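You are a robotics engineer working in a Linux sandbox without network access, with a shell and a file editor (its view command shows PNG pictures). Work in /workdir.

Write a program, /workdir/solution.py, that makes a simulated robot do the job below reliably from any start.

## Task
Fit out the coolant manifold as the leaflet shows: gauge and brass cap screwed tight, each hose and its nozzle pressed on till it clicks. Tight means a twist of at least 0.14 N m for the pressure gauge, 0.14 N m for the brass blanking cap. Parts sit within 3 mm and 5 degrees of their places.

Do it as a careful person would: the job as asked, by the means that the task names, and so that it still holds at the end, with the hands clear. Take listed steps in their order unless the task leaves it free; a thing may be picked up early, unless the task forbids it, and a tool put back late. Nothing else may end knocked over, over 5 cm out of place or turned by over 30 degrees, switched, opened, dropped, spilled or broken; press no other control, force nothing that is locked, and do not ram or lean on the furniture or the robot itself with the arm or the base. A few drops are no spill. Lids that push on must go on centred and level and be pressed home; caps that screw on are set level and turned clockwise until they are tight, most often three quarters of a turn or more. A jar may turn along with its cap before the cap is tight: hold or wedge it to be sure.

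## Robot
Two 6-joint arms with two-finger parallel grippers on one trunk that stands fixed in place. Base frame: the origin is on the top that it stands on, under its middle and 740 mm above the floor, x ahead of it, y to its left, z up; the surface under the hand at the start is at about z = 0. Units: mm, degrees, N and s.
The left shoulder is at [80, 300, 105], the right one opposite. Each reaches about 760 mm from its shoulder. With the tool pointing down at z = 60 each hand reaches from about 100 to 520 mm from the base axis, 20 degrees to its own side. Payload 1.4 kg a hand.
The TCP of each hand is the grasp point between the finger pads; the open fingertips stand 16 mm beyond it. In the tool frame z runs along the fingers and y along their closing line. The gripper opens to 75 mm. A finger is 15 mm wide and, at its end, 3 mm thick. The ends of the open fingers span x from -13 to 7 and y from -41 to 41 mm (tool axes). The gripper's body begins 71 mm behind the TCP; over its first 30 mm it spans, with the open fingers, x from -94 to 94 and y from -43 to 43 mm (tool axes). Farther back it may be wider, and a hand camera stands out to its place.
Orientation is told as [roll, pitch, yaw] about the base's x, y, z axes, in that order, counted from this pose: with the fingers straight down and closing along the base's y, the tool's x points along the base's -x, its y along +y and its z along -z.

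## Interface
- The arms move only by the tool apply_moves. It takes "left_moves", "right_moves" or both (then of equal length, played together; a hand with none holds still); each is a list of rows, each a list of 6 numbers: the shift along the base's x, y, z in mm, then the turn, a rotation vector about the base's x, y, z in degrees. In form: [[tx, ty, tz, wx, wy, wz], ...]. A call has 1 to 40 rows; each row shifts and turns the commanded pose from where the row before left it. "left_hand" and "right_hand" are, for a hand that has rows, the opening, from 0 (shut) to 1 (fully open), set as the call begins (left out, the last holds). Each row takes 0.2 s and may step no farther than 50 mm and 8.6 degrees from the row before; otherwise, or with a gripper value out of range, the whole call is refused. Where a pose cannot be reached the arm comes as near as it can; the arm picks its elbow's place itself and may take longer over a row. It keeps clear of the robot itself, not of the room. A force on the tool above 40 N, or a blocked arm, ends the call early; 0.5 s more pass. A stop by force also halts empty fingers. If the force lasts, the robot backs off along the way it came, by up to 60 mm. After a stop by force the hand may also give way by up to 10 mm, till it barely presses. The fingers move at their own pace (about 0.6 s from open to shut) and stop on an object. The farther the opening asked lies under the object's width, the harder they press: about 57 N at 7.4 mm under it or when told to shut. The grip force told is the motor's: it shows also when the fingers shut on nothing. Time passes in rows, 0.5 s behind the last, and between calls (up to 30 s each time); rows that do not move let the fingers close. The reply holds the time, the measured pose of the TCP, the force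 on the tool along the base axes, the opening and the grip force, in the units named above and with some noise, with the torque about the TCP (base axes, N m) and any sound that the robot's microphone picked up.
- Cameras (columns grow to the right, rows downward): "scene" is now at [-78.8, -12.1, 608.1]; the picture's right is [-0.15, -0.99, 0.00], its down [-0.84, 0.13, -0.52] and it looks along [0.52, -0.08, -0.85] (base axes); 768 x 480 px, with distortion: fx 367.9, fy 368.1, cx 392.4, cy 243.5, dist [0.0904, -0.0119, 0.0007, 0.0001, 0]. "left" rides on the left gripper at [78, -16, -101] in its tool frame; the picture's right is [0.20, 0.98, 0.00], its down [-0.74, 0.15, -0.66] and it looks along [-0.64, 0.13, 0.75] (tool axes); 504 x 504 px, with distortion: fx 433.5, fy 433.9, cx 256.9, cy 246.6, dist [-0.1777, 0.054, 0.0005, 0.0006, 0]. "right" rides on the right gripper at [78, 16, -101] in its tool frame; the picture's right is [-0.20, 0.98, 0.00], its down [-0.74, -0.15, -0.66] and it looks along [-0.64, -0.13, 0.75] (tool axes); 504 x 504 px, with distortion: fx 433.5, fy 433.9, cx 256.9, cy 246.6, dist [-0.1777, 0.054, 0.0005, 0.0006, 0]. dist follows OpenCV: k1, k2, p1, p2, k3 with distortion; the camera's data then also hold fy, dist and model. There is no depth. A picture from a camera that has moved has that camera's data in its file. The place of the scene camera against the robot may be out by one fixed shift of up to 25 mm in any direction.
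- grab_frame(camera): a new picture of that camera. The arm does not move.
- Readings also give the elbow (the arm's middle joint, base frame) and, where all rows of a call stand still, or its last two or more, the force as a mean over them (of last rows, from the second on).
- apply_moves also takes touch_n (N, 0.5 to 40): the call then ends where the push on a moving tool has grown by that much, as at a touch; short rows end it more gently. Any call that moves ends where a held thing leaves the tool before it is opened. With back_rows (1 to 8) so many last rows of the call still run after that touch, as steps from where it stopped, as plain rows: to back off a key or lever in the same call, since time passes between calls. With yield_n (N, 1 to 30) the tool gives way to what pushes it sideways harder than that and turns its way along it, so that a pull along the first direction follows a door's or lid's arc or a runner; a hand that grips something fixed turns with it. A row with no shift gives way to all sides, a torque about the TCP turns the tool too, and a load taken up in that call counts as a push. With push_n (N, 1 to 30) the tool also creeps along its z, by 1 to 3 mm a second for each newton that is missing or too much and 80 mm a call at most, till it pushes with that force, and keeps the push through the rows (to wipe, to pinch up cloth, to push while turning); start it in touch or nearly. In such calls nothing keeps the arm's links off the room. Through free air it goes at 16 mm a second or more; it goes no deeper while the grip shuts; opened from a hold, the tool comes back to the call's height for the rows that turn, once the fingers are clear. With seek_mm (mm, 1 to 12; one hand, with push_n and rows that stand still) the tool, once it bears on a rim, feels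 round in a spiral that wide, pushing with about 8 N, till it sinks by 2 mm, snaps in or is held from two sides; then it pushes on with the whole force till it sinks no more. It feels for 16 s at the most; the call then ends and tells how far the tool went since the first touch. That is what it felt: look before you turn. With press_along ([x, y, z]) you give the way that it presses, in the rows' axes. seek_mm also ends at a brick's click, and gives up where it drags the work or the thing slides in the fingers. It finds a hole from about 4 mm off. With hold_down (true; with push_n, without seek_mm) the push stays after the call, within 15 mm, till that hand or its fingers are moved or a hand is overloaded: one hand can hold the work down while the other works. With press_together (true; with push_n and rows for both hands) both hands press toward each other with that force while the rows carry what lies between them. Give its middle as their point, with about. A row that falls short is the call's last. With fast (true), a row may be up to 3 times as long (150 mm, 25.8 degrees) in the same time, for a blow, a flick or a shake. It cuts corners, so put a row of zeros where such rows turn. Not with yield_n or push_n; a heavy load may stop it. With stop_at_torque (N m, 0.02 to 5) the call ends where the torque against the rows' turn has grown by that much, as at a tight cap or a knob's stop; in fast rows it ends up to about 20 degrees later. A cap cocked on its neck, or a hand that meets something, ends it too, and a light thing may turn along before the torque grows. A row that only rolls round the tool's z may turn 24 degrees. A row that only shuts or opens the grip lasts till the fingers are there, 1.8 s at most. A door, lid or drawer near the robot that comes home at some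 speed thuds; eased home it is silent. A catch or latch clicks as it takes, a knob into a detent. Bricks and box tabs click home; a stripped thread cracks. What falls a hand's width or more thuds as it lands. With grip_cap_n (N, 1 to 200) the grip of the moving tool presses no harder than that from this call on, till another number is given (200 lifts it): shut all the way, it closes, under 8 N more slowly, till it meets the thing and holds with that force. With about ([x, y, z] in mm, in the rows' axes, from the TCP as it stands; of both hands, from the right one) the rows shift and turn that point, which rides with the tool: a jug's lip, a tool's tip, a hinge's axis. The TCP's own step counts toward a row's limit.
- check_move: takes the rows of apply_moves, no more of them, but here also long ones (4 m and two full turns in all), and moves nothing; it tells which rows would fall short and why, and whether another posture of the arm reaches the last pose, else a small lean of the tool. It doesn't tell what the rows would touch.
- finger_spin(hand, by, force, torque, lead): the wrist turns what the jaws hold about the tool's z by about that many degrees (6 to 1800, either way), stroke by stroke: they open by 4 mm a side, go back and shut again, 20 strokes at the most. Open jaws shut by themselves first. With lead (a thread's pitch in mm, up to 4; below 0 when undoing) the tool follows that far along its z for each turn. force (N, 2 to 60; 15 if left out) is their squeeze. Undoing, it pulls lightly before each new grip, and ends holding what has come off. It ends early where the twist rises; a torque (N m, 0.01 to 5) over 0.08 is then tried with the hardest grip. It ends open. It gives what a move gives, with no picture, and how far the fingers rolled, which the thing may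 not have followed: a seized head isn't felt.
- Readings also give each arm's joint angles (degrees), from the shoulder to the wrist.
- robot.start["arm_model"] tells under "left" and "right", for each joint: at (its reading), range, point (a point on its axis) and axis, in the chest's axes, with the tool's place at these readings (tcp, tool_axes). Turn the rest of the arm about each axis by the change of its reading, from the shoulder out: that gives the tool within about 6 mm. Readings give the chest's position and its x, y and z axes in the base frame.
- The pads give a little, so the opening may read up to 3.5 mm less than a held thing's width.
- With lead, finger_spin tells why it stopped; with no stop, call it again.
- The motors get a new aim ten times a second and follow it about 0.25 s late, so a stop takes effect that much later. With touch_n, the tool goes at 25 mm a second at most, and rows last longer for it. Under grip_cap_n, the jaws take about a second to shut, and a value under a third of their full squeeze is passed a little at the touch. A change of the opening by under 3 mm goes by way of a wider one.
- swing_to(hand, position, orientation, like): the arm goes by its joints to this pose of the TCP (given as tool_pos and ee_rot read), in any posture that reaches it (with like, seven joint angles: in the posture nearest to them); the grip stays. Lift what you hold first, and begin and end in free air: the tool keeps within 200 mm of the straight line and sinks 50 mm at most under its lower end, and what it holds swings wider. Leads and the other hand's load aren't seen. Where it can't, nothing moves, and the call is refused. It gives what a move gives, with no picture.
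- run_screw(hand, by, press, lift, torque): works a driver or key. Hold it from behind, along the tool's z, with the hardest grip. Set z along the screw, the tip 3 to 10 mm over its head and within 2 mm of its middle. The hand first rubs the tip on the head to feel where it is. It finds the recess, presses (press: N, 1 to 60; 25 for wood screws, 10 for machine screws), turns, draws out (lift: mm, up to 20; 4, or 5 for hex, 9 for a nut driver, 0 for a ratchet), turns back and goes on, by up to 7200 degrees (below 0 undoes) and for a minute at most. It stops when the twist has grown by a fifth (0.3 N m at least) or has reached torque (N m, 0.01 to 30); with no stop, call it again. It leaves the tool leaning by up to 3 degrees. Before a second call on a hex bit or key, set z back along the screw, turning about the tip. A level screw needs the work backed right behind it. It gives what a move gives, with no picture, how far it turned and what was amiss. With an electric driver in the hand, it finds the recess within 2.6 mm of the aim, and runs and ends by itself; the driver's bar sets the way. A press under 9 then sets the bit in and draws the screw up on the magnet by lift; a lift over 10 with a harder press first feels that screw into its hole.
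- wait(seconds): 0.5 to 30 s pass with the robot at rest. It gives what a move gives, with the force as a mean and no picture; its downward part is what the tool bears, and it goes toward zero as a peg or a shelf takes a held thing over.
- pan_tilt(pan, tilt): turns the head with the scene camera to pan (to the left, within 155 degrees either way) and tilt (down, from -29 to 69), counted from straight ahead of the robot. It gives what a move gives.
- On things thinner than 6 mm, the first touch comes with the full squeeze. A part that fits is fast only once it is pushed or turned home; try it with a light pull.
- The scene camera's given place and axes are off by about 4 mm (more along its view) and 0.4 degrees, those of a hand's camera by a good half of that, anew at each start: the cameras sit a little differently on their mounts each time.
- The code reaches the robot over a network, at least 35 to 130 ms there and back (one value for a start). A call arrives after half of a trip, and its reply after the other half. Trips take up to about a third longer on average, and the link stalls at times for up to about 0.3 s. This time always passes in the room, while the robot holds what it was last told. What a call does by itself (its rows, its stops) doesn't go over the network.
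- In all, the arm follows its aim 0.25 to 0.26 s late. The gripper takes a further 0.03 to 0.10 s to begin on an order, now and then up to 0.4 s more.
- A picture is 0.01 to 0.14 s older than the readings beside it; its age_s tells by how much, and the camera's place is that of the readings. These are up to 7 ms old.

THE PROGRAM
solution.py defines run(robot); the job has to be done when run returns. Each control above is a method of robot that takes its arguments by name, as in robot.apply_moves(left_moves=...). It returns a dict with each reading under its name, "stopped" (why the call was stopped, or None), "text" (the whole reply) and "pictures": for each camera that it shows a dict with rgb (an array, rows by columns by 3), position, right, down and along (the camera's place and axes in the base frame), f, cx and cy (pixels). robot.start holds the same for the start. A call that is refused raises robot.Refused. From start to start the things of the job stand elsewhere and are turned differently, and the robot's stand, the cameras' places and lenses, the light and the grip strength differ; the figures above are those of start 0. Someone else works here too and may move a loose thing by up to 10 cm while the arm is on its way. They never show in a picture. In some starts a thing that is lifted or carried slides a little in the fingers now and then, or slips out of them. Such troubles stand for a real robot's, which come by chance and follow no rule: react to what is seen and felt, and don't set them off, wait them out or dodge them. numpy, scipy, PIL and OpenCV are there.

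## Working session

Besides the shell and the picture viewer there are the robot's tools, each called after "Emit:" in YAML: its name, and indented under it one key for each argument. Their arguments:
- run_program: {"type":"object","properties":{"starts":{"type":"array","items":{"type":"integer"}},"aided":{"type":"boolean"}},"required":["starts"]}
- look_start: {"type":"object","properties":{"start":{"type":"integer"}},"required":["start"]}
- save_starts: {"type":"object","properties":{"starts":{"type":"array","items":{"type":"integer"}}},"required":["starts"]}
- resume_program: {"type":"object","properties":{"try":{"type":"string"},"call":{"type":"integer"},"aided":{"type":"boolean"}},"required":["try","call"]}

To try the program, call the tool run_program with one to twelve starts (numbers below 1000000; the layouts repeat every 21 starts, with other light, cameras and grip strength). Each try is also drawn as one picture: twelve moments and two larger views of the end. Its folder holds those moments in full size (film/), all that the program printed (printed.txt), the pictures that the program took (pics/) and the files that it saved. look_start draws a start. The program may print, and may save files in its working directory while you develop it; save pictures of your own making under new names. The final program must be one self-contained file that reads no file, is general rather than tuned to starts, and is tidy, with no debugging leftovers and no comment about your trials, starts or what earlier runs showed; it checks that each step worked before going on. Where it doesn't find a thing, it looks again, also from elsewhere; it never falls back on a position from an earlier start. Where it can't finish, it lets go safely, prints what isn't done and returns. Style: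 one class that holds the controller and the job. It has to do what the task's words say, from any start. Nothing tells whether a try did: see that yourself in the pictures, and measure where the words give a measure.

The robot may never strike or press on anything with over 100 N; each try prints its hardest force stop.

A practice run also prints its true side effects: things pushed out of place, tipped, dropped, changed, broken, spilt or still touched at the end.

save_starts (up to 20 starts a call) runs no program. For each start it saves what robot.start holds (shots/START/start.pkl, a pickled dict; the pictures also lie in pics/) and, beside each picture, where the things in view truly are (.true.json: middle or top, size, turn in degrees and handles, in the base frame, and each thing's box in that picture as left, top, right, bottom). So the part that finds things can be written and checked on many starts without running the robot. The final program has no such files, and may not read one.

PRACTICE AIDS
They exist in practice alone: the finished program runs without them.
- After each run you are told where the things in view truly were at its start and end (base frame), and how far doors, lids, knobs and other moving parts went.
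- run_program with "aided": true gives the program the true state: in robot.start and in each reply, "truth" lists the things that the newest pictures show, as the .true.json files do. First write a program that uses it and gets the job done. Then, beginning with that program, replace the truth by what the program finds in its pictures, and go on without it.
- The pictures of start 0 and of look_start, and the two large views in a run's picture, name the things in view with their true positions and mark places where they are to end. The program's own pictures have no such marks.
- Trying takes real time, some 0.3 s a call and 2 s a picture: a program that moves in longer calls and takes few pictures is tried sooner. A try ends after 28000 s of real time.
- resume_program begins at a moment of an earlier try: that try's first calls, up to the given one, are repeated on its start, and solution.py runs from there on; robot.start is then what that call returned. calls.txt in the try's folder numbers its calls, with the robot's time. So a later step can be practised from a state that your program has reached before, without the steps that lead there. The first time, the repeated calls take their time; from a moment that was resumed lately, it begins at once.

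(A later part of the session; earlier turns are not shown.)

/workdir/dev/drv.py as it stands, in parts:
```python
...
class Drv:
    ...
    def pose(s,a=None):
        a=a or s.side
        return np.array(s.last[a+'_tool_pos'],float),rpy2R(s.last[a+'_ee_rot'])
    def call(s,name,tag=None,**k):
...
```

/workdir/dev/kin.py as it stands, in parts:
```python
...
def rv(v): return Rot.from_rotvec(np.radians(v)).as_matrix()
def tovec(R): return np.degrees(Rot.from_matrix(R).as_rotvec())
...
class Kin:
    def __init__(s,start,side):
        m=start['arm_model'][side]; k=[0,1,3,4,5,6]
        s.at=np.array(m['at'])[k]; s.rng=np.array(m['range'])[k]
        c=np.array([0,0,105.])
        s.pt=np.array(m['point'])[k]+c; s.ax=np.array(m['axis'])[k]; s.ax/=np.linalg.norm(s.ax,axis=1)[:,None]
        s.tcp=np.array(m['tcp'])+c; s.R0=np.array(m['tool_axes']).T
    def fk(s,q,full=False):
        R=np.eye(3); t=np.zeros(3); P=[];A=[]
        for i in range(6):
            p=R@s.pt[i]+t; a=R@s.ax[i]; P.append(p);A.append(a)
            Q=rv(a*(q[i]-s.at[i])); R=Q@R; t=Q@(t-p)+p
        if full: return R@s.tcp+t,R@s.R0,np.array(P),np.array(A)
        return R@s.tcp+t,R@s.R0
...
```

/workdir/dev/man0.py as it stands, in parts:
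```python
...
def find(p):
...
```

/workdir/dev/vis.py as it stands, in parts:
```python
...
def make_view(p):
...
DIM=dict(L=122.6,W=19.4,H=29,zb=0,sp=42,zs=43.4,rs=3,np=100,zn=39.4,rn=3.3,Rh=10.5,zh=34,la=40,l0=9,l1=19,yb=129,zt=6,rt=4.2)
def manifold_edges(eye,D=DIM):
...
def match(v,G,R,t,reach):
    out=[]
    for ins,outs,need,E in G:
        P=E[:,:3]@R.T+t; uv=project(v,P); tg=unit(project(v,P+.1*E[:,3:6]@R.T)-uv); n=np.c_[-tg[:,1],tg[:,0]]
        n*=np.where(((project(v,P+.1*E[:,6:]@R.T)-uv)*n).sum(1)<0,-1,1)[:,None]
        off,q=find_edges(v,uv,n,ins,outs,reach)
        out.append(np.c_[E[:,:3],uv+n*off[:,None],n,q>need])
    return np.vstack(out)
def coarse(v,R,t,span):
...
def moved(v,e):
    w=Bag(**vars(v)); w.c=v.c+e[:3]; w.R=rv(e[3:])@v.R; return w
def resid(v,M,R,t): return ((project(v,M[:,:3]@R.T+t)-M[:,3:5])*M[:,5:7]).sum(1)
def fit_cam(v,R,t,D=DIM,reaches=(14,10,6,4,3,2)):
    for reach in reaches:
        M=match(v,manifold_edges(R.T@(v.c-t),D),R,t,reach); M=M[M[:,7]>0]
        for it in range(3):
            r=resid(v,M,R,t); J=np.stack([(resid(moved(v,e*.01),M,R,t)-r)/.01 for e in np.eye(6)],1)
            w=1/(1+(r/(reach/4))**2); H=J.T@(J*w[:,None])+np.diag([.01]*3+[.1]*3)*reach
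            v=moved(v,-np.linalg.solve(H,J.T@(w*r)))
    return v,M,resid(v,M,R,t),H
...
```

View /workdir/tmp/a.png

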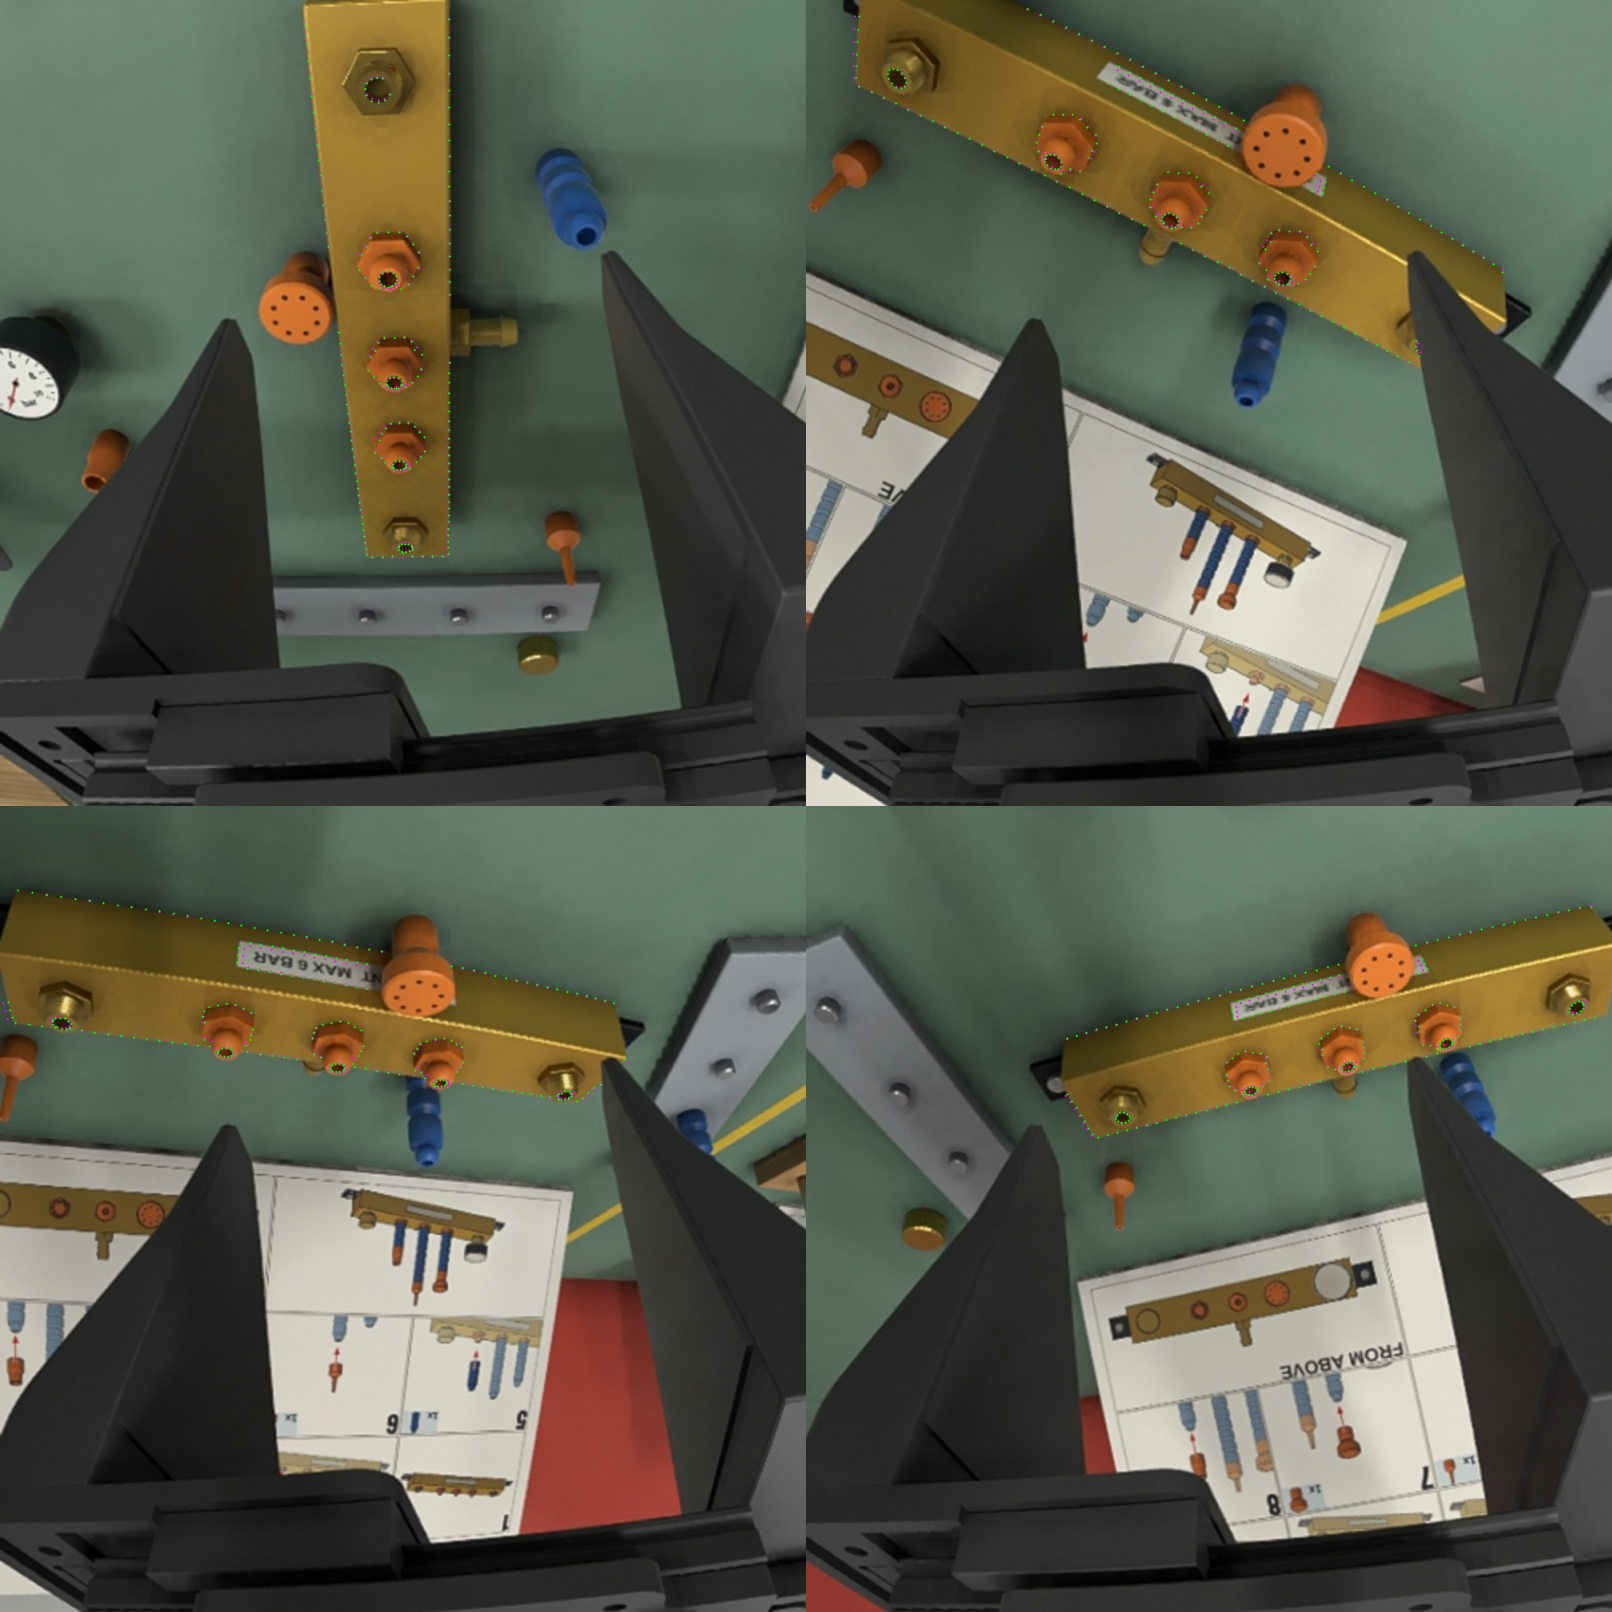

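```bash
cd /workdir; cat > dev/t2.py <<'E'
import sys,pickle,time; sys.path.insert(0,'/workdir/dev')
from vis import *; from man0 import find; from mont import *
np.set_printoptions(precision=2,suppress=True,linewidth=160)
D=dict(DIM); D.update(la=42,l0=8,l1=20,np=100)
keys=[k for k in D if k not in('np','yb','zt','rt','zb')]
data=[]
for st in (0,14,18,17):
    L=pickle.load(open(f'runs/004_start{st}/log.pkl','rb'))
    s,m,a=find(L[0][1]['pictures']['scene']); side='right' if m[1]<0 else 'left'
    R=rv([0,0,a]); t=np.r_[m,0]
    for i,(tag,r) in enumerate(L):
        if tag!='grab_frame' or side not in r['pictures']: continue
        p=r['pictures'][side]; v=make_view(p); coarse(v,R,t,100); v,M,res,H=fit_cam(v,R,t,D)
        data.append(Bag(st=st,side=side,i=i,p=p,c=v.c,Rc=v.R,R=R,t=t,read={k:x for k,x in L[i-1][1].items() if k not in('pictures','truth','text')}))
    del L
for it in range(5):
    Hs=np.eye(len(keys))*1e-3; gs=np.zeros(len(keys)); med=[]
    for d in data:
        v=make_view(d.p); v.c,v.R=d.c,d.Rc; R,t=d.R,d.t
        v,M,res,H=fit_cam(v,R,t,D,(4,3,2)); d.c,d.Rc,d.H,d.n,d.med=v.c,v.R,H,len(M),np.median(abs(res))
        eye=R.T@(v.c-t); M=match(v,manifold_edges(eye,D),R,t,3); ok=M[:,7]>0; M=M[ok]
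        r=resid(v,M,R,t); J=np.stack([(resid(moved(v,e*.01),M,R,t)-r)/.01 for e in np.eye(6)],1); JD=[]
        for k in keys:
            D2=dict(D); D2[k]+=.01; M2=M.copy(); M2[:,:3]=np.vstack([g[3] for g in manifold_edges(eye,D2)])[ok,:3]
            JD.append((resid(v,M2,R,t)-r)/.01)
        JD=np.array(JD).T; w=(1/(1+(r/.7)**2))[:,None]
        if d.med>.6 or d.n<90: continue
        A=np.linalg.solve(J.T@(J*w),J.T@(w*np.c_[JD,r])); Q=np.c_[JD,r]-J@A
        Hs+=Q[:,:-1].T@(w*Q[:,:-1]); gs+=Q[:,:-1].T@(w[:,0]*Q[:,-1]); med.append(d.med)
    for k,x in zip(keys,np.linalg.solve(Hs,gs)): D[k]-=x
    print(len(med),np.mean(med),{k:round(float(x),2) for k,x in D.items()})
for d in data: d.p={k:x for k,x in d.p.items() if k!='rgb'}
pickle.dump(data,open('tmp/cams.pkl','wb'))
E
python3 dev/t2.py
```

```text
144 0.29709472189196545 {'L': 121.65, 'W': 19.73, 'H': 28.9, 'zb': 0.0, 'sp': 42.02, 'zs': 43.64, 'rs': 2.8, 'np': 100.0, 'zn': 40.03, 'rn': 3.3, 'Rh': 10.3, 'zh': 34.91, 'la': 42.08, 'l0': 7.59, 'l1': 19.72, 'yb': 129.0, 'zt': 6.0, 'rt': 4.2}
144 0.14930663216045312 {'L': 121.68, 'W': 19.79, 'H': 28.84, 'zb': 0.0, 'sp': 42.02, 'zs': 43.7, 'rs': 2.79, 'np': 100.0, 'zn': 40.15, 'rn': 3.32, 'Rh': 10.22, 'zh': 35.29, 'la': 42.1, 'l0': 7.55, 'l1': 19.73, 'yb': 129.0, 'zt': 6.0, 'rt': 4.2}
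144 0.1433426553841276 {'L': 121.7, 'W': 19.81, 'H': 28.81, 'zb': 0.0, 'sp': 42.02, 'zs': 43.73, 'rs': 2.78, 'np': 100.0, 'zn': 40.18, 'rn': 3.32, 'Rh': 10.19, 'zh': 35.48, 'la': 42.11, 'l0': 7.55, 'l1': 19.75, 'yb': 129.0, 'zt': 6.0, 'rt': 4.2}
144 0.14357385862070074 {'L': 121.71, 'W': 19.82, 'H': 28.8, 'zb': 0.0, 'sp': 42.01, 'zs': 43.74, 'rs': 2.78, 'np': 100.0, 'zn': 40.19, 'rn': 3.32, 'Rh': 10.17, 'zh': 35.57, 'la': 42.11, 'l0': 7.56, 'l1': 19.77, 'yb': 129.0, 'zt': 6.0, 'rt': 4.2}
144 0.14466217733220088 {'L': 121.71, 'W': 19.83, 'H': 28.79, 'zb': 0.0, 'sp': 42.01, 'zs': 43.75, 'rs': 2.78, 'np': 100.0, 'zn': 40.2, 'rn': 3.32, 'Rh': 10.16, 'zh': 35.61, 'la': 42.11, 'l0': 7.56, 'l1': 19.78, 'yb': 129.0, 'zt': 6.0, 'rt': 4.2}
```

```bash
cd /workdir; cat > dev/t3.py <<'E'
import sys,pickle,time; sys.path.insert(0,'/workdir/dev')
from vis import *
from scipy.optimize import least_squares
np.set_printoptions(precision=2,suppress=True,linewidth=180)
data=pickle.load(open('tmp/cams.pkl','rb'))
def torques(K,q):
    p,R,P,A=K.fk(q,True)
    com=[((P[1]+P[2])/2,1.3,1),((P[2]+P[3])/2,1.0,2),((P[3]+P[4])/2,.45,3),(P[5],.4,4),(p-90*R[:,2],.6,5)]
    return np.array([sum(m*np.cross(c-P[j],[0,0,-9.81])@A[j]/1000 for c,m,k in com if k>=j) for j in range(6)])
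for st in (0,14,18,17):
    ds=[d for d in data if d.st==st]; side=ds[0].side
    K=Kin(pickle.load(open(f'shots/{st}/start.pkl','rb')),side)
    qs=[np.array(d.read[side+'_joint angles'])[[0,1,3,4,5,6]] for d in ds]
    ts=[torques(K,q) for q in qs]; F=[K.fk(q) for q in qs]
    dirs=[np.sign(qs[i]-qs[i-1]) for i in range(len(qs))]
    def errs(x,mode):
        out=[]
        for d,q,tq,(p0,R0),dr in zip(ds,qs,ts,F,dirs):
            dq=x[10:16].copy()
            if 'g' in mode: dq=dq+x[16:22]*tq
            if 'b' in mode: dq=dq+x[22:28]*dr
            if 's' in mode: dq=dq+x[28:34]*np.tanh(tq/.05)
            if 'l' in mode: dq=dq+x[34:40]*(q-K.at)/57
            p1,R1=K.fk(q+dq); Dm=R1@R0.T
            u,_,vv=np.linalg.svd(np.array([d.p['right'],d.p['down'],d.p['along']]).T); Rc=u@vv
            c=p1+Dm@(np.array(d.p['position'])-p0); Rc=Dm@Rc
            c=c+Rc@x[4:7]; Rc=Rc@rv(x[7:10])
            Y=rv([0,0,x[3]]); c=Y@(c-d.t)+d.t+x[:3]; Rc=Y@Rc
            out.append(np.r_[c-d.c,tovec(Rc@d.Rc.T)])
        return np.array(out)
    def res(x,mode):
        e=errs(x,mode); r=[]
        for d,ee in zip(ds,e):
            C=np.linalg.inv(d.H)*.6**2+np.diag([.3]*3+[.1]*3)**2; r.append(np.linalg.solve(np.linalg.cholesky(C),ee))
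        return np.r_[np.ravel(r),x/np.r_[20,20,2,1,2,2,2,.3,.3,.3,[4]*6,[2]*6,[1]*6,[1]*6,[1]*6]]
    for mode in ['','g','gb','gs','gbs','gbsl']:
        s=least_squares(res,np.zeros(40),args=(mode,),loss='soft_l1',max_nfev=12); e=errs(s.x,mode)
        tip=np.array([ee[:3]+np.cross(np.radians(ee[3:]),d.Rc[:,2]*128) for ee,d in zip(e,ds)])
        print(st,mode,round(s.cost),'rms rot',e[:,3:].std(0),'tip',tip.std(0))
        if mode in('g','gbs'): print('   ',s.x[:10],'\n    off',s.x[10:16],'g',s.x[16:22],'\n    b',s.x[22:28],'s',s.x[28:34])
E
python3 dev/t3.py
```

```text
0  95 rms rot [0.17 0.2  0.16] tip [0.4  0.58 0.41]
0 g 670 rms rot [0.33 0.34 0.16] tip [1.28 1.43 1.18]
    [-0.13  0.57 -0.39 -0.94  0.24 -0.33  0.19 -0.48 -0.28 -0.41] 
    off [ 2.14  0.16 -0.12 -1.99  0.05  0.39] g [ 0.    0.07 -0.3   0.07  0.04  0.01] 
    b [0. 0. 0. 0. 0. 0.] s [0. 0. 0. 0. 0. 0.]
0 gb 324 rms rot [0.19 0.27 0.15] tip [1.31 1.48 0.86]
0 gs 340 rms rot [0.21 0.4  0.14] tip [1.12 1.55 1.05]
0 gbs 341 rms rot [0.21 0.32 0.14] tip [1.07 1.41 0.67]
    [-0.85  0.62 -0.65 -1.81  0.2  -0.7  -0.09 -0.56 -0.05 -0.52] 
    off [ 2.52 -1.15 -0.02 -2.97  0.63  0.13] g [-0.    0.1  -0.02  0.27  0.06  0.01] 
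    b [-0.03  0.02 -0.09 -0.15 -0.15  0.03] s [ 0.   -0.25 -0.02  0.03 -0.09  0.04]
0 gbsl 195 rms rot [0.31 0.38 0.27] tip [1.09 1.   0.54]
14  403 rms rot [0.36 1.23 0.21] tip [2.54 8.43 3.26]
14 g 391 rms rot [0.35 1.22 0.2 ] tip [2.63 8.41 3.34]
    [ 9.99 16.32 -4.84 -0.14 -1.3   3.62 -4.04 -0.37 -0.    0.05] 
    off [-0.28 -0.92  3.03  0.82  1.71 -4.56] g [-0.    0.03 -0.41  0.64 -0.36  0.8 ] 
    b [0. 0. 0. 0. 0. 0.] s [0. 0. 0. 0. 0. 0.]
14 gb 477 rms rot [0.38 1.16 0.17] tip [2.44 8.78 3.47]
14 gs 535 rms rot [0.39 1.14 0.19] tip [2.45 8.84 3.46]
14 gbs 564 rms rot [0.41 1.14 0.17] tip [2.58 8.93 3.47]
    [ 1.06  0.86  0.16 -1.09 -0.28  0.35  0.03 -0.51  0.6  -1.34] 
    off [ 1.55  1.59 -0.28  0.49  1.42 -2.3 ] g [ 0.   -0.22 -0.08  0.03 -0.13  0.  ] 
    b [-0.17 -0.05 -0.02  0.01  0.03 -0.06] s [-0.    0.78 -0.27  0.07 -0.16  0.21]
14 gbsl 571 rms rot [0.43 1.14 0.17] tip [2.63 8.89 3.46]
18  579 rms rot [0.27 0.18 0.19] tip [ 0.48 11.86  0.56]
18 g 671 rms rot [0.34 0.17 0.19] tip [ 1.04 11.68  0.66]
    [-16.16  -4.95  -0.6    0.84   0.08   3.    -2.08   0.     0.01  -0.3 ] 
    off [-1.42 -1.06  4.04 -1.15 -1.08 -0.85] g [ 0.    0.05 -0.54  0.34  1.78  0.15] 
    b [0. 0. 0. 0. 0. 0.] s [0. 0. 0. 0. 0. 0.]
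18 gb 567 rms rot [0.27 0.17 0.15] tip [ 0.45 11.88  0.53]
18 gs 881 rms rot [0.37 0.5  0.19] tip [ 1.51 11.98  1.3 ]
18 gbs 943 rms rot [0.46 0.51 0.34] tip [ 1.51 11.76  1.8 ]
    [-1.87 -0.94 -0.02  0.87 -0.69 -0.12 -0.71 -0.18 -0.13  0.15] 
    off [-1.08 -2.97  0.53  0.37 -1.   -1.07] g [ 0.    0.53  0.42  0.39  0.31 -0.01] 
    b [ 0.19 -0.   -0.05 -0.03 -0.08 -0.01] s [ 0.   -2.94  0.51  0.34  0.08 -0.01]
18 gbsl 617 rms rot [0.34 0.19 0.28] tip [ 0.69 12.06  0.54]
17  342 rms rot [0.3  0.34 0.2 ] tip [4.8  5.05 0.77]
17 g 676 rms rot [0.39 0.42 0.24] tip [5.06 4.9  1.39]
    [-0.17  0.81 -0.54 -1.25  0.38 -0.55  0.16 -0.52  0.01 -0.26] 
    off [-1.84 -1.22  0.15 -2.16  1.17 -0.55] g [-0.    0.12  0.14  0.22 -0.19  0.03] 
    b [0. 0. 0. 0. 0. 0.] s [0. 0. 0. 0. 0. 0.]
17 gb 399 rms rot [0.26 0.38 0.19] tip [4.84 4.95 1.07]
17 gs 412 rms rot [0.3  0.39 0.19] tip [4.87 5.03 1.19]
17 gbs 468 rms rot [0.28 0.44 0.2 ] tip [4.82 4.99 1.41]
    [-0.64  1.21 -0.78 -1.84  0.15 -0.99 -0.03 -0.54  0.01 -0.22] 
    off [-1.96 -1.87  0.42 -2.7   1.01  0.03] g [-0.    0.26  0.15  0.46 -0.12  0.  ] 
    b [-0.   -0.02 -0.09 -0.02 -0.06 -0.01] s [ 0.   -0.67  0.41  0.06 -0.16  0.1 ]
17 gbsl 566 rms rot [0.31 0.45 0.24] tip [4.83 5.02 1.41]
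```

```bash
cd /workdir; python3 - <<'E'
s=open('dev/t3.py').read()
i=s.index("    for mode in ['','g'")
s=s[:i]+'''    for mode in ['','g','b','gb','gs','gbs','gbsl']:
        x=np.zeros(40)
        for it in range(5):
            r=res(x,mode)
            if it<3: J=np.stack([(res(x+e*.01,mode)-r)/.01 for e in np.eye(40)],1)
            for k in range(8):
                if k==0: dx=np.zeros(40)
                rr=(r+J@dx)[:-40].reshape(-1,6); w=np.r_[np.repeat(1/(1+(rr**2).sum(1)/20),6),np.ones(40)]
                dx=-np.linalg.solve(J.T@(J*w[:,None]),J.T@(w*r))
            x=x+dx
        e=errs(x,mode); ok=w[:-40:6]>.1
        tip=np.array([ee[:3]+np.cross(np.radians(ee[3:]),d.Rc[:,2]*128) for ee,d in zip(e,ds)])
        print(st,mode,ok.sum(),round((rr[ok]**2).sum()),'rms rot',e[ok,3:].std(0),'tip',tip[ok].std(0))
        if mode in('g','gbs'): print('   ',x[:10],'\\n    off',x[10:16],'g',x[16:22],'\\n    b',x[22:28],'s',x[28:34])
'''
open('dev/t3.py','w').write(s)
E
python3 dev/t3.py
```

```text
0  36 220 rms rot [0.16 0.2  0.16] tip [0.38 0.51 0.32]
0 g 36 200 rms rot [0.18 0.17 0.16] tip [0.35 0.54 0.35]
    [-10.7   13.34  -0.98  -0.2   -0.64   2.55  -2.68  -0.19  -0.1   -0.04] 
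    off [ 0.19 -1.04  0.05 -4.8   1.13 -0.93] g [ 0.    0.06  0.12  0.13  0.56 -0.59] 
    b [0. 0. 0. 0. 0. 0.] s [0. 0. 0. 0. 0. 0.]
0 b 36 186 rms rot [0.17 0.19 0.13] tip [0.36 0.48 0.32]
0 gb 36 175 rms rot [0.17 0.17 0.13] tip [0.35 0.5  0.34]
0 gs 36 179 rms rot [0.18 0.15 0.16] tip [0.38 0.53 0.29]
0 gbs 36 158 rms rot [0.17 0.15 0.13] tip [0.37 0.49 0.29]
    [-11.19  13.07  -1.17  -0.19  -0.62   2.7   -2.88  -0.22  -0.08  -0.03] 
    off [ 0.22 -1.02 -0.44 -4.82  1.14 -0.91] g [ 0.    0.04  0.21 -0.09  0.33  0.14] 
    b [-0.06 -0.01 -0.03 -0.01 -0.01  0.01] s [ 0.    0.22 -0.03  0.04  0.03 -0.12]
0 gbsl 36 152 rms rot [0.17 0.14 0.13] tip [0.36 0.5  0.31]
14  34 467 rms rot [0.24 0.27 0.16] tip [0.84 0.6  0.96]
14 g 34 411 rms rot [0.23 0.26 0.16] tip [0.88 0.58 0.85]
    [ 9.81 16.15 -3.76 -0.18 -1.18  2.98 -3.8  -0.4   0.02  0.07] 
    off [-0.34 -0.81  3.19  0.73  1.71 -4.64] g [ 0.    0.03 -0.43  0.64 -0.46  0.22] 
    b [0. 0. 0. 0. 0. 0.] s [0. 0. 0. 0. 0. 0.]
14 b 34 402 rms rot [0.24 0.28 0.11] tip [0.77 0.47 0.92]
14 gb 34 354 rms rot [0.22 0.26 0.11] tip [0.81 0.46 0.83]
14 gs 34 402 rms rot [0.23 0.25 0.16] tip [0.89 0.58 0.85]
14 gbs 34 343 rms rot [0.22 0.25 0.11] tip [0.83 0.46 0.83]
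    [ 9.33 15.72 -3.96 -0.17 -1.34  3.02 -3.99 -0.39  0.05  0.11] 
    off [-0.24 -0.81  2.57  0.75  1.78 -4.54] g [ 0.    0.03 -0.37  0.22 -0.65 -1.28] 
    b [-0.11 -0.03  0.02  0.01 -0.02 -0.02] s [0.   0.21 0.16 0.08 0.   0.1 ]
14 gbsl 34 317 rms rot [0.23 0.25 0.12] tip [0.78 0.44 0.78]
18  33 312 rms rot [0.25 0.18 0.17] tip [0.51 0.47 0.56]
18 g 33 290 rms rot [0.26 0.17 0.17] tip [0.5  0.49 0.53]
    [-17.27  -7.65  -1.85  -0.02  -0.12   2.59  -1.22  -0.07  -0.15  -0.11] 
    off [-0.94 -1.1   1.87 -0.84 -1.23 -1.54] g [ 0.    0.06 -0.21  0.6   0.48  0.06] 
    b [0. 0. 0. 0. 0. 0.] s [0. 0. 0. 0. 0. 0.]
18 b 33 261 rms rot [0.24 0.17 0.13] tip [0.49 0.38 0.55]
18 gb 33 255 rms rot [0.25 0.17 0.13] tip [0.49 0.41 0.55]
18 gs 33 283 rms rot [0.26 0.17 0.17] tip [0.5  0.49 0.53]
18 gbs 33 248 rms rot [0.24 0.17 0.13] tip [0.49 0.41 0.55]
    [-18.14  -8.15  -2.27  -0.02   0.08   2.69  -1.04  -0.12  -0.15  -0.12] 
    off [-0.89 -0.79  1.03 -0.75 -1.22 -1.47] g [ 0.    0.04 -0.1   0.2  -0.34 -0.31] 
    b [-0.08 -0.03 -0.05 -0.03 -0.06 -0.04] s [ 0.   -0.05  0.06  0.07  0.09  0.  ]
18 gbsl 33 202 rms rot [0.24 0.14 0.15] tip [0.43 0.4  0.49]
17  35 649 rms rot [0.25 0.34 0.19] tip [0.59 0.84 0.74]
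17 g 35 567 rms rot [0.22 0.3  0.19] tip [0.64 0.77 0.77]
    [ 0.31 16.   -1.02 -0.21 -0.94 -1.61 -0.57 -0.2  -0.    0.05] 
    off [ 0.59 -1.25  0.69 -3.23  0.93  1.13] g [0.   0.13 0.   0.64 1.   2.21] 
    b [0. 0. 0. 0. 0. 0.] s [0. 0. 0. 0. 0. 0.]
17 b 35 534 rms rot [0.23 0.32 0.15] tip [0.6  0.74 0.69]
17 gb 35 504 rms rot [0.22 0.3  0.16] tip [0.63 0.72 0.72]
17 gs 35 550 rms rot [0.22 0.29 0.19] tip [0.68 0.75 0.73]
17 gbs 35 488 rms rot [0.22 0.29 0.16] tip [0.67 0.7  0.69]
    [ 0.01 16.39 -1.2  -0.22 -0.91 -1.78 -0.48 -0.2  -0.05  0.02] 
    off [ 0.66 -1.21  0.54 -3.15  1.    1.21] g [ 0.    0.09 -0.01  0.72  0.58  1.06] 
    b [-0.07  0.02 -0.04 -0.02 -0.04 -0.11] s [ 0.    0.25  0.03 -0.05  0.05  0.01]
17 gbsl 35 444 rms rot [0.21 0.28 0.16] tip [0.63 0.72 0.66]
```

```bash
cd /workdir; mkdir -p dev/src; cat > dev/src/a_head.py <<'E'
"""Fits out the coolant manifold: gauge, blanking cap, three hoses and their nozzles.

All places are kept in the manifold's frame (mm, degrees): origin on the bench under its middle,
x towards its back, y towards the gauge end, z up. The joint readings are too coarse for the fits,
so every hand picture that shows the manifold also refines a calibration of that arm.
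"""
from types import SimpleNamespace as Bag

import cv2
import numpy as np
from scipy import ndimage
from scipy.spatial.transform import Rotation

X, Y, Z = np.eye(3)

E
cat > dev/src/b_geom.py <<'E'

# ---------------------------------------------------------------- geometry

def length(v):
    return np.linalg.norm(v, axis=-1)


def unit(v):
    return v / np.maximum(length(v)[..., None], 1e-9)


def turn(vector):
    """Rotation matrices of rotation vectors in degrees."""
    return Rotation.from_rotvec(vector, degrees=True).as_matrix()


def turn_of(matrix):
    return Rotation.from_matrix(matrix).as_rotvec(degrees=True)


def angle_between(a, b):
    return np.degrees(np.arccos(np.clip((unit(a) * unit(b)).sum(-1), -1, 1)))


def swing(a, b):
    """The smallest rotation that takes the direction a to b."""
    axis = np.cross(a, b)
    return turn(unit(axis if length(axis) > 1e-9 else np.cross(a, [0.6, 0.8, 0])) * angle_between(a, b))


def frame(rotation=np.eye(3), position=np.zeros(3)):
    """4 x 4 poses of rotations and positions, which are broadcast together."""
    pose = np.zeros(np.broadcast_shapes(np.shape(rotation)[:-2], np.shape(position)[:-1]) + (4, 4))
    pose[..., :3, :3], pose[..., :3, 3], pose[..., 3, 3] = rotation, position, 1
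    return pose


def inverse(pose):
    return np.linalg.inv(pose)


def carry(pose, points):
    return np.asarray(points, float) @ np.swapaxes(pose[..., :3, :3], -1, -2) + pose[..., None, :3, 3]


def shifted(pose, shift):
    return frame(pose[..., :3, :3], pose[..., :3, 3] + shift)


def nudged(pose, step):
    """The pose shifted by step[:3] and turned about its own origin by step[3:]."""
    return frame(turn(step[..., 3:]) @ pose[..., :3, :3], pose[..., :3, 3] + step[..., :3])


def step_between(start, end):
    spin = turn_of(end[..., :3, :3] @ np.swapaxes(start[..., :3, :3], -1, -2))
    return np.concatenate([end[..., :3, 3] - start[..., :3, 3], spin], -1)


def circle(count):
    angle = np.arange(count) * 2 * np.pi / count
    return np.c_[np.cos(angle), np.sin(angle), np.zeros(count)]


def ramp(value, zero, one):
    return np.clip((value - zero) / (one - zero), 0, 1)


# ---------------------------------------------------------------- kinematics

JOINTS = [0, 1, 3, 4, 5, 6]
STRETCHED = np.array([0., 0, 90, 0, 90, 0])
STRETCHED_AXES = np.array([Z, Y, Y, Y, Z, X])
STRETCHED_TOOL = np.array([-Z, Y, X]).T
TOOL_DOWN = np.diag([-1., 1, -1])

# An arm's calibration: shift of its foot, joint offsets, sag of the pitch joints, camera mount.
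FOOT, OFFSETS, SAG, MOUNT = slice(0, 3), slice(3, 9), slice(9, 12), slice(12, 18)
CALIBRATION_MEAN = np.zeros(18)
CALIBRATION_SPREAD = np.r_[15, 15, 1.5, 1.2, 1.5, 2, 3, 2, 3, .5, .5, .5, 2, 2, 2, .25, .25, .25]
PICTURE_SPREAD = np.r_[.4, .4, .4, .15, .15, .15]


def read_pose(reply, side):
    rotation = Rotation.from_euler("xyz", reply[side + "_ee_rot"], degrees=True).as_matrix()
    return frame(rotation @ TOOL_DOWN, reply[side + "_tool_pos"])


def read_camera(picture):
    u, _, v = np.linalg.svd(np.array([picture["right"], picture["down"], picture["along"]], float).T)
    return frame(u @ v, picture["position"])


def make_arm(start, side):
    """Link lengths and limits from the robot's own model, with angles counted from the stretched pose."""
    model = start["arm_model"][side]
    at, limits, axes = (np.array(model[key], float)[JOINTS] for key in ("at", "range", "axis"))
    points = np.vstack([np.array(model["point"])[JOINTS], model["tcp"]]) + start["chest position"]
    for i in range(6):
        rotation = turn(unit(axes[i]) * (STRETCHED[i] - at[i]))
        points[i + 1:] = (points[i + 1:] - points[i]) @ rotation.T + points[i]
        axes[i + 1:] = axes[i + 1:] @ rotation.T
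    sign = np.sign((axes * STRETCHED_AXES).sum(1))
    links = np.diff(points[:4, 0] + 1j * points[:4, 2])
    return Bag(side=side, root=frame(position=points[0]), links=np.r_[links, points[4, 0] - points[3, 0]],
               hand=points[6, 0] - points[4, 0], limits=np.sort((limits.T - STRETCHED) * sign, axis=0),
               mount=inverse(read_pose(start, side)) @ read_camera(start["pictures"][side]),
               calibration=CALIBRATION_MEAN.copy(), doubt=np.diag(CALIBRATION_SPREAD ** 2), sights=[])


def link_ends(arm, joints):
    """Shoulder, elbow, wrist and swivel in the arm's upright plane, as reach + i * height."""
    pitch = np.cumsum(joints[..., :4] * [0, 1, 1, 1], -1)
    return np.cumsum(arm.links * np.exp(-1j * np.radians(pitch)), -1)


def forward(arm, joints):
    """The tool's poses and the link ends, in the frame of the arm's root."""
    ends, heading = link_ends(arm, joints), np.radians(joints[..., :1])
    points = np.stack([ends.real * np.cos(heading), ends.real * np.sin(heading), ends.imag], -1)
    rotation = (turn(joints[..., :1] * Z) @ turn(joints[..., 1:4].sum(-1, keepdims=True) * Y)
                @ turn(joints[..., 4:5] * Z) @ turn(joints[..., 5:] * X) @ STRETCHED_TOOL)
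    return frame(rotation, points[..., 3, :] + arm.hand * rotation[..., 2]), points


def backward(arm, pose):
    """Joint angles, elbow up, for poses in the root's frame; nan where they are out of reach."""
    swivel = pose[..., :3, 3] - arm.hand * pose[..., :3, 2]
    heading = np.degrees(np.arctan2(swivel[..., 1], swivel[..., 0]))
    wrist = turn(-heading[..., None] * Z) @ pose[..., :3, :3] @ STRETCHED_TOOL.T
    pitch = np.arctan2(-wrist[..., 2, 0], wrist[..., 0, 0])
    pitch = np.where(pitch < -np.pi / 2, pitch + 2 * np.pi, pitch)
    shoulder, upper, fore, last = arm.links
    span = length(swivel[..., :2]) + 1j * swivel[..., 2] - shoulder - last * np.exp(-1j * pitch)
    cosine = (abs(span) ** 2 - abs(upper) ** 2 - abs(fore) ** 2) / (2 * abs(upper) * abs(fore))
    elbow = np.arccos(np.where(abs(cosine) < 1, cosine, np.nan)) + np.angle(fore / upper)
    lean = np.angle((upper + fore * np.exp(-1j * elbow)) * np.conj(span))
    return np.degrees(np.stack([np.radians(heading), lean, elbow, pitch - lean - elbow,
                                np.arcsin(np.clip(wrist[..., 1, 0], -1, 1)),
                                np.arctan2(-wrist[..., 1, 2], wrist[..., 1, 1])], -1))


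def joint_error(arm, joints, calibration):
    """True less read joint angles: fixed offsets, and a sag that grows with each joint's lever."""
    reach = link_ends(arm, joints).real
    lever = (reach[..., 3:] - reach[..., :3]) / 300 - [1, 1, 0]
    error = np.zeros_like(joints) + calibration[OFFSETS]
    error[..., 1:4] += calibration[SAG] * lever
    return error


def true_tool(arm, read_joints, calibration):
    tool = forward(arm, read_joints + joint_error(arm, read_joints, calibration))[0]
    return shifted(arm.stand @ tool, calibration[FOOT])


def true_mount(arm, calibration):
    return nudged(arm.mount, calibration[MOUNT])


def joints_for(arm, pose):
    """The joint readings at which the tool truly has these poses."""
    joints = backward(arm, inverse(arm.stand) @ shifted(pose, -arm.calibration[FOOT]))
    return joints - joint_error(arm, joints - arm.calibration[OFFSETS], arm.calibration)


def joint_room(arm, joints):
    """Degrees to the nearest limit, the stretched elbow included; negative where out of reach."""
    room = np.minimum(joints - arm.limits[0], arm.limits[1] - joints).min(-1)
    straight = np.degrees(np.angle(arm.links[2] / arm.links[1]))
    return np.nan_to_num(np.minimum(room, joints[..., 2] - straight - 20), nan=-90)


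def camera_slopes(arm, read_joints, calibration):
    """The hand camera's poses, and how they change with each value of the calibration."""
    poses = [true_tool(arm, read_joints, tried) @ true_mount(arm, tried)
             for tried in calibration + .01 * np.eye(19, 18, -1)]
    return poses[0], np.stack([step_between(poses[0], pose) / .01 for pose in poses[1:]], -1)


def calibrate(arm, rounds):
    """Robust least squares over all sights of the manifold."""
    joints, seen, trust = (np.array(column) for column in zip(*arm.sights))
    for i in range(rounds):
        poses, slopes = camera_slopes(arm, joints, arm.calibration)
        miss = step_between(poses, seen)
        badness = np.einsum("ni,nij,nj->n", miss, trust, miss)
        weighted = slopes.transpose(0, 2, 1) @ trust / (1 + badness * (i > 0) / 30)[:, None, None]
        arm.doubt = np.linalg.inv((weighted @ slopes).sum(0) + np.diag(CALIBRATION_SPREAD ** -2))
        pull = (CALIBRATION_MEAN - arm.calibration) / CALIBRATION_SPREAD ** 2
        arm.calibration = arm.calibration + arm.doubt @ (np.einsum("nij,nj->i", weighted, miss) + pull)

E
cat > dev/t4.py <<'E'
import pickle
exec(open('dev/src/a_head.py').read()+open('dev/src/b_geom.py').read())
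np.set_printoptions(precision=2,suppress=True,linewidth=180)
for st,side in((0,'right'),(17,'left')):
    L=pickle.load(open(f'runs/004_start{st}/log.pkl','rb'))
    arm=make_arm(L[0][1],side); print(arm.links,arm.hand,arm.limits,arm.root[:3,3]);print(arm.mount)
    E=[];S=[]
    for i,(t,r) in enumerate(L[:-2]):
        if t!='apply_moves' or L[i+1][0]!='grab_frame': continue
        T=read_pose(r,side); th=backward(arm,inverse(arm.root)@T)
        q=np.array(r[side+'_joint angles'])[JOINTS]-STRETCHED
        E.append(abs(th)-abs(q)); assert abs(step_between(arm.root@forward(arm,th)[0],T)).max()<1e-6
        S.append(step_between(T,read_camera(L[i+1][1]['pictures'][side])@inverse(arm.mount)))
    print(np.mean(E,0),np.std(E,0)); print(np.mean(S,0),np.std(S,0),abs(np.array(S)).max(0))
E
python3 dev/t4.py
```

```text
[ 20.   +40.9j   -0.04+264.04j 245.06 +59.98j  74.01  +0.j  ] 166.27182558219715 [[-148.  -88.  -88.  -88.  -88. -118.]
 [ 173.  118.   85.   88.   88.  118.]] [  60.1 -300.1   64.2]
[[  -0.2    -0.74   -0.64   77.55]
 [   0.98   -0.15   -0.13   16.69]
 [  -0.     -0.66    0.76 -100.31]
 [   0.      0.      0.      1.  ]]
[2.   4.01 5.89 0.97 0.91 7.01] [7.19 5.58 3.2  1.4  1.19 2.73]
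[ 0.07 -0.05 -0.01  0.03 -0.   -0.05] [0.43 0.45 0.19 0.08 0.06 0.06] [0.96 1.3  0.41 0.16 0.15 0.23]
[ 20.   +40.9j   -0.01+264.06j 244.98 +60.j    74.08  +0.j  ] 166.26780802358172 [[-173.  -88.  -88.  -88.  -88. -118.]
 [ 148.  118.   85.   88.   88.  118.]] [ 59.9 300.   64. ]
[[  0.2   -0.74  -0.64  79.18]
 [  0.98   0.15   0.13 -15.55]
 [ -0.    -0.66   0.75 -99.95]
 [  0.     0.     0.     1.  ]]
[0.03 3.42 6.11 1.25 0.98 6.07] [7.24 6.48 2.88 1.36 1.56 3.67]
[-0.45 -0.29  0.08 -0.03  0.03  0.03] [0.63 0.58 0.27 0.05 0.05 0.05] [1.94 1.64 0.58 0.14 0.18 0.15]
```

```bash
cd /workdir; cat > dev/t4.py <<'E'
import pickle,sys
sys.path.insert(0,'dev'); from kin import Kin
exec(open('dev/src/a_head.py').read()+open('dev/src/b_geom.py').read())
np.set_printoptions(precision=2,suppress=True,linewidth=180)
for st,side in((0,'right'),):
    L=pickle.load(open(f'runs/004_start{st}/log.pkl','rb'))
    arm=make_arm(L[0][1],side); K=Kin(L[0][1],side)
    for i,(t,r) in enumerate(L[:10]):
        if t!='apply_moves': continue
        T=read_pose(r,side); th=backward(arm,inverse(arm.root)@T)
        q=np.array(r[side+'_joint angles'])[JOINTS]
        print(th,q-STRETCHED,K.fk(q)[0]-T[:3,3])
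E
python3 dev/t4.py
```

```text
[ 0.59 -8.96 14.33 64.63 -0.27  0.74] [ 0.5  0.5  2.1 67.4  0.2  0.6] [-0.15  0.3   0.06]
[ 26.16  16.59  -5.03  83.05   2.69 107.2 ] [18.8 14.3 -1.9 82.5 -2.1 99.9] [ 0.17 -0.15 -0.03]
[ 29.55 -10.12  22.69  73.47 -12.58  -7.94] [30.8 -0.5 13.6 73.2 12.7 -6.6] [ 0.01  0.17 -0.03]
[ 15.   -40.99  44.12  65.11   5.47 -13.91] [ 18.7 -30.9  36.5  62.4  -4.1 -10.5] [-0.26 -0.04 -0.25]
[ 14.02 -27.69  25.35  84.12  -0.38  18.73] [  9.9 -18.5  18.6  81.6  -0.2  14.6] [0.03 0.41 0.05]
```

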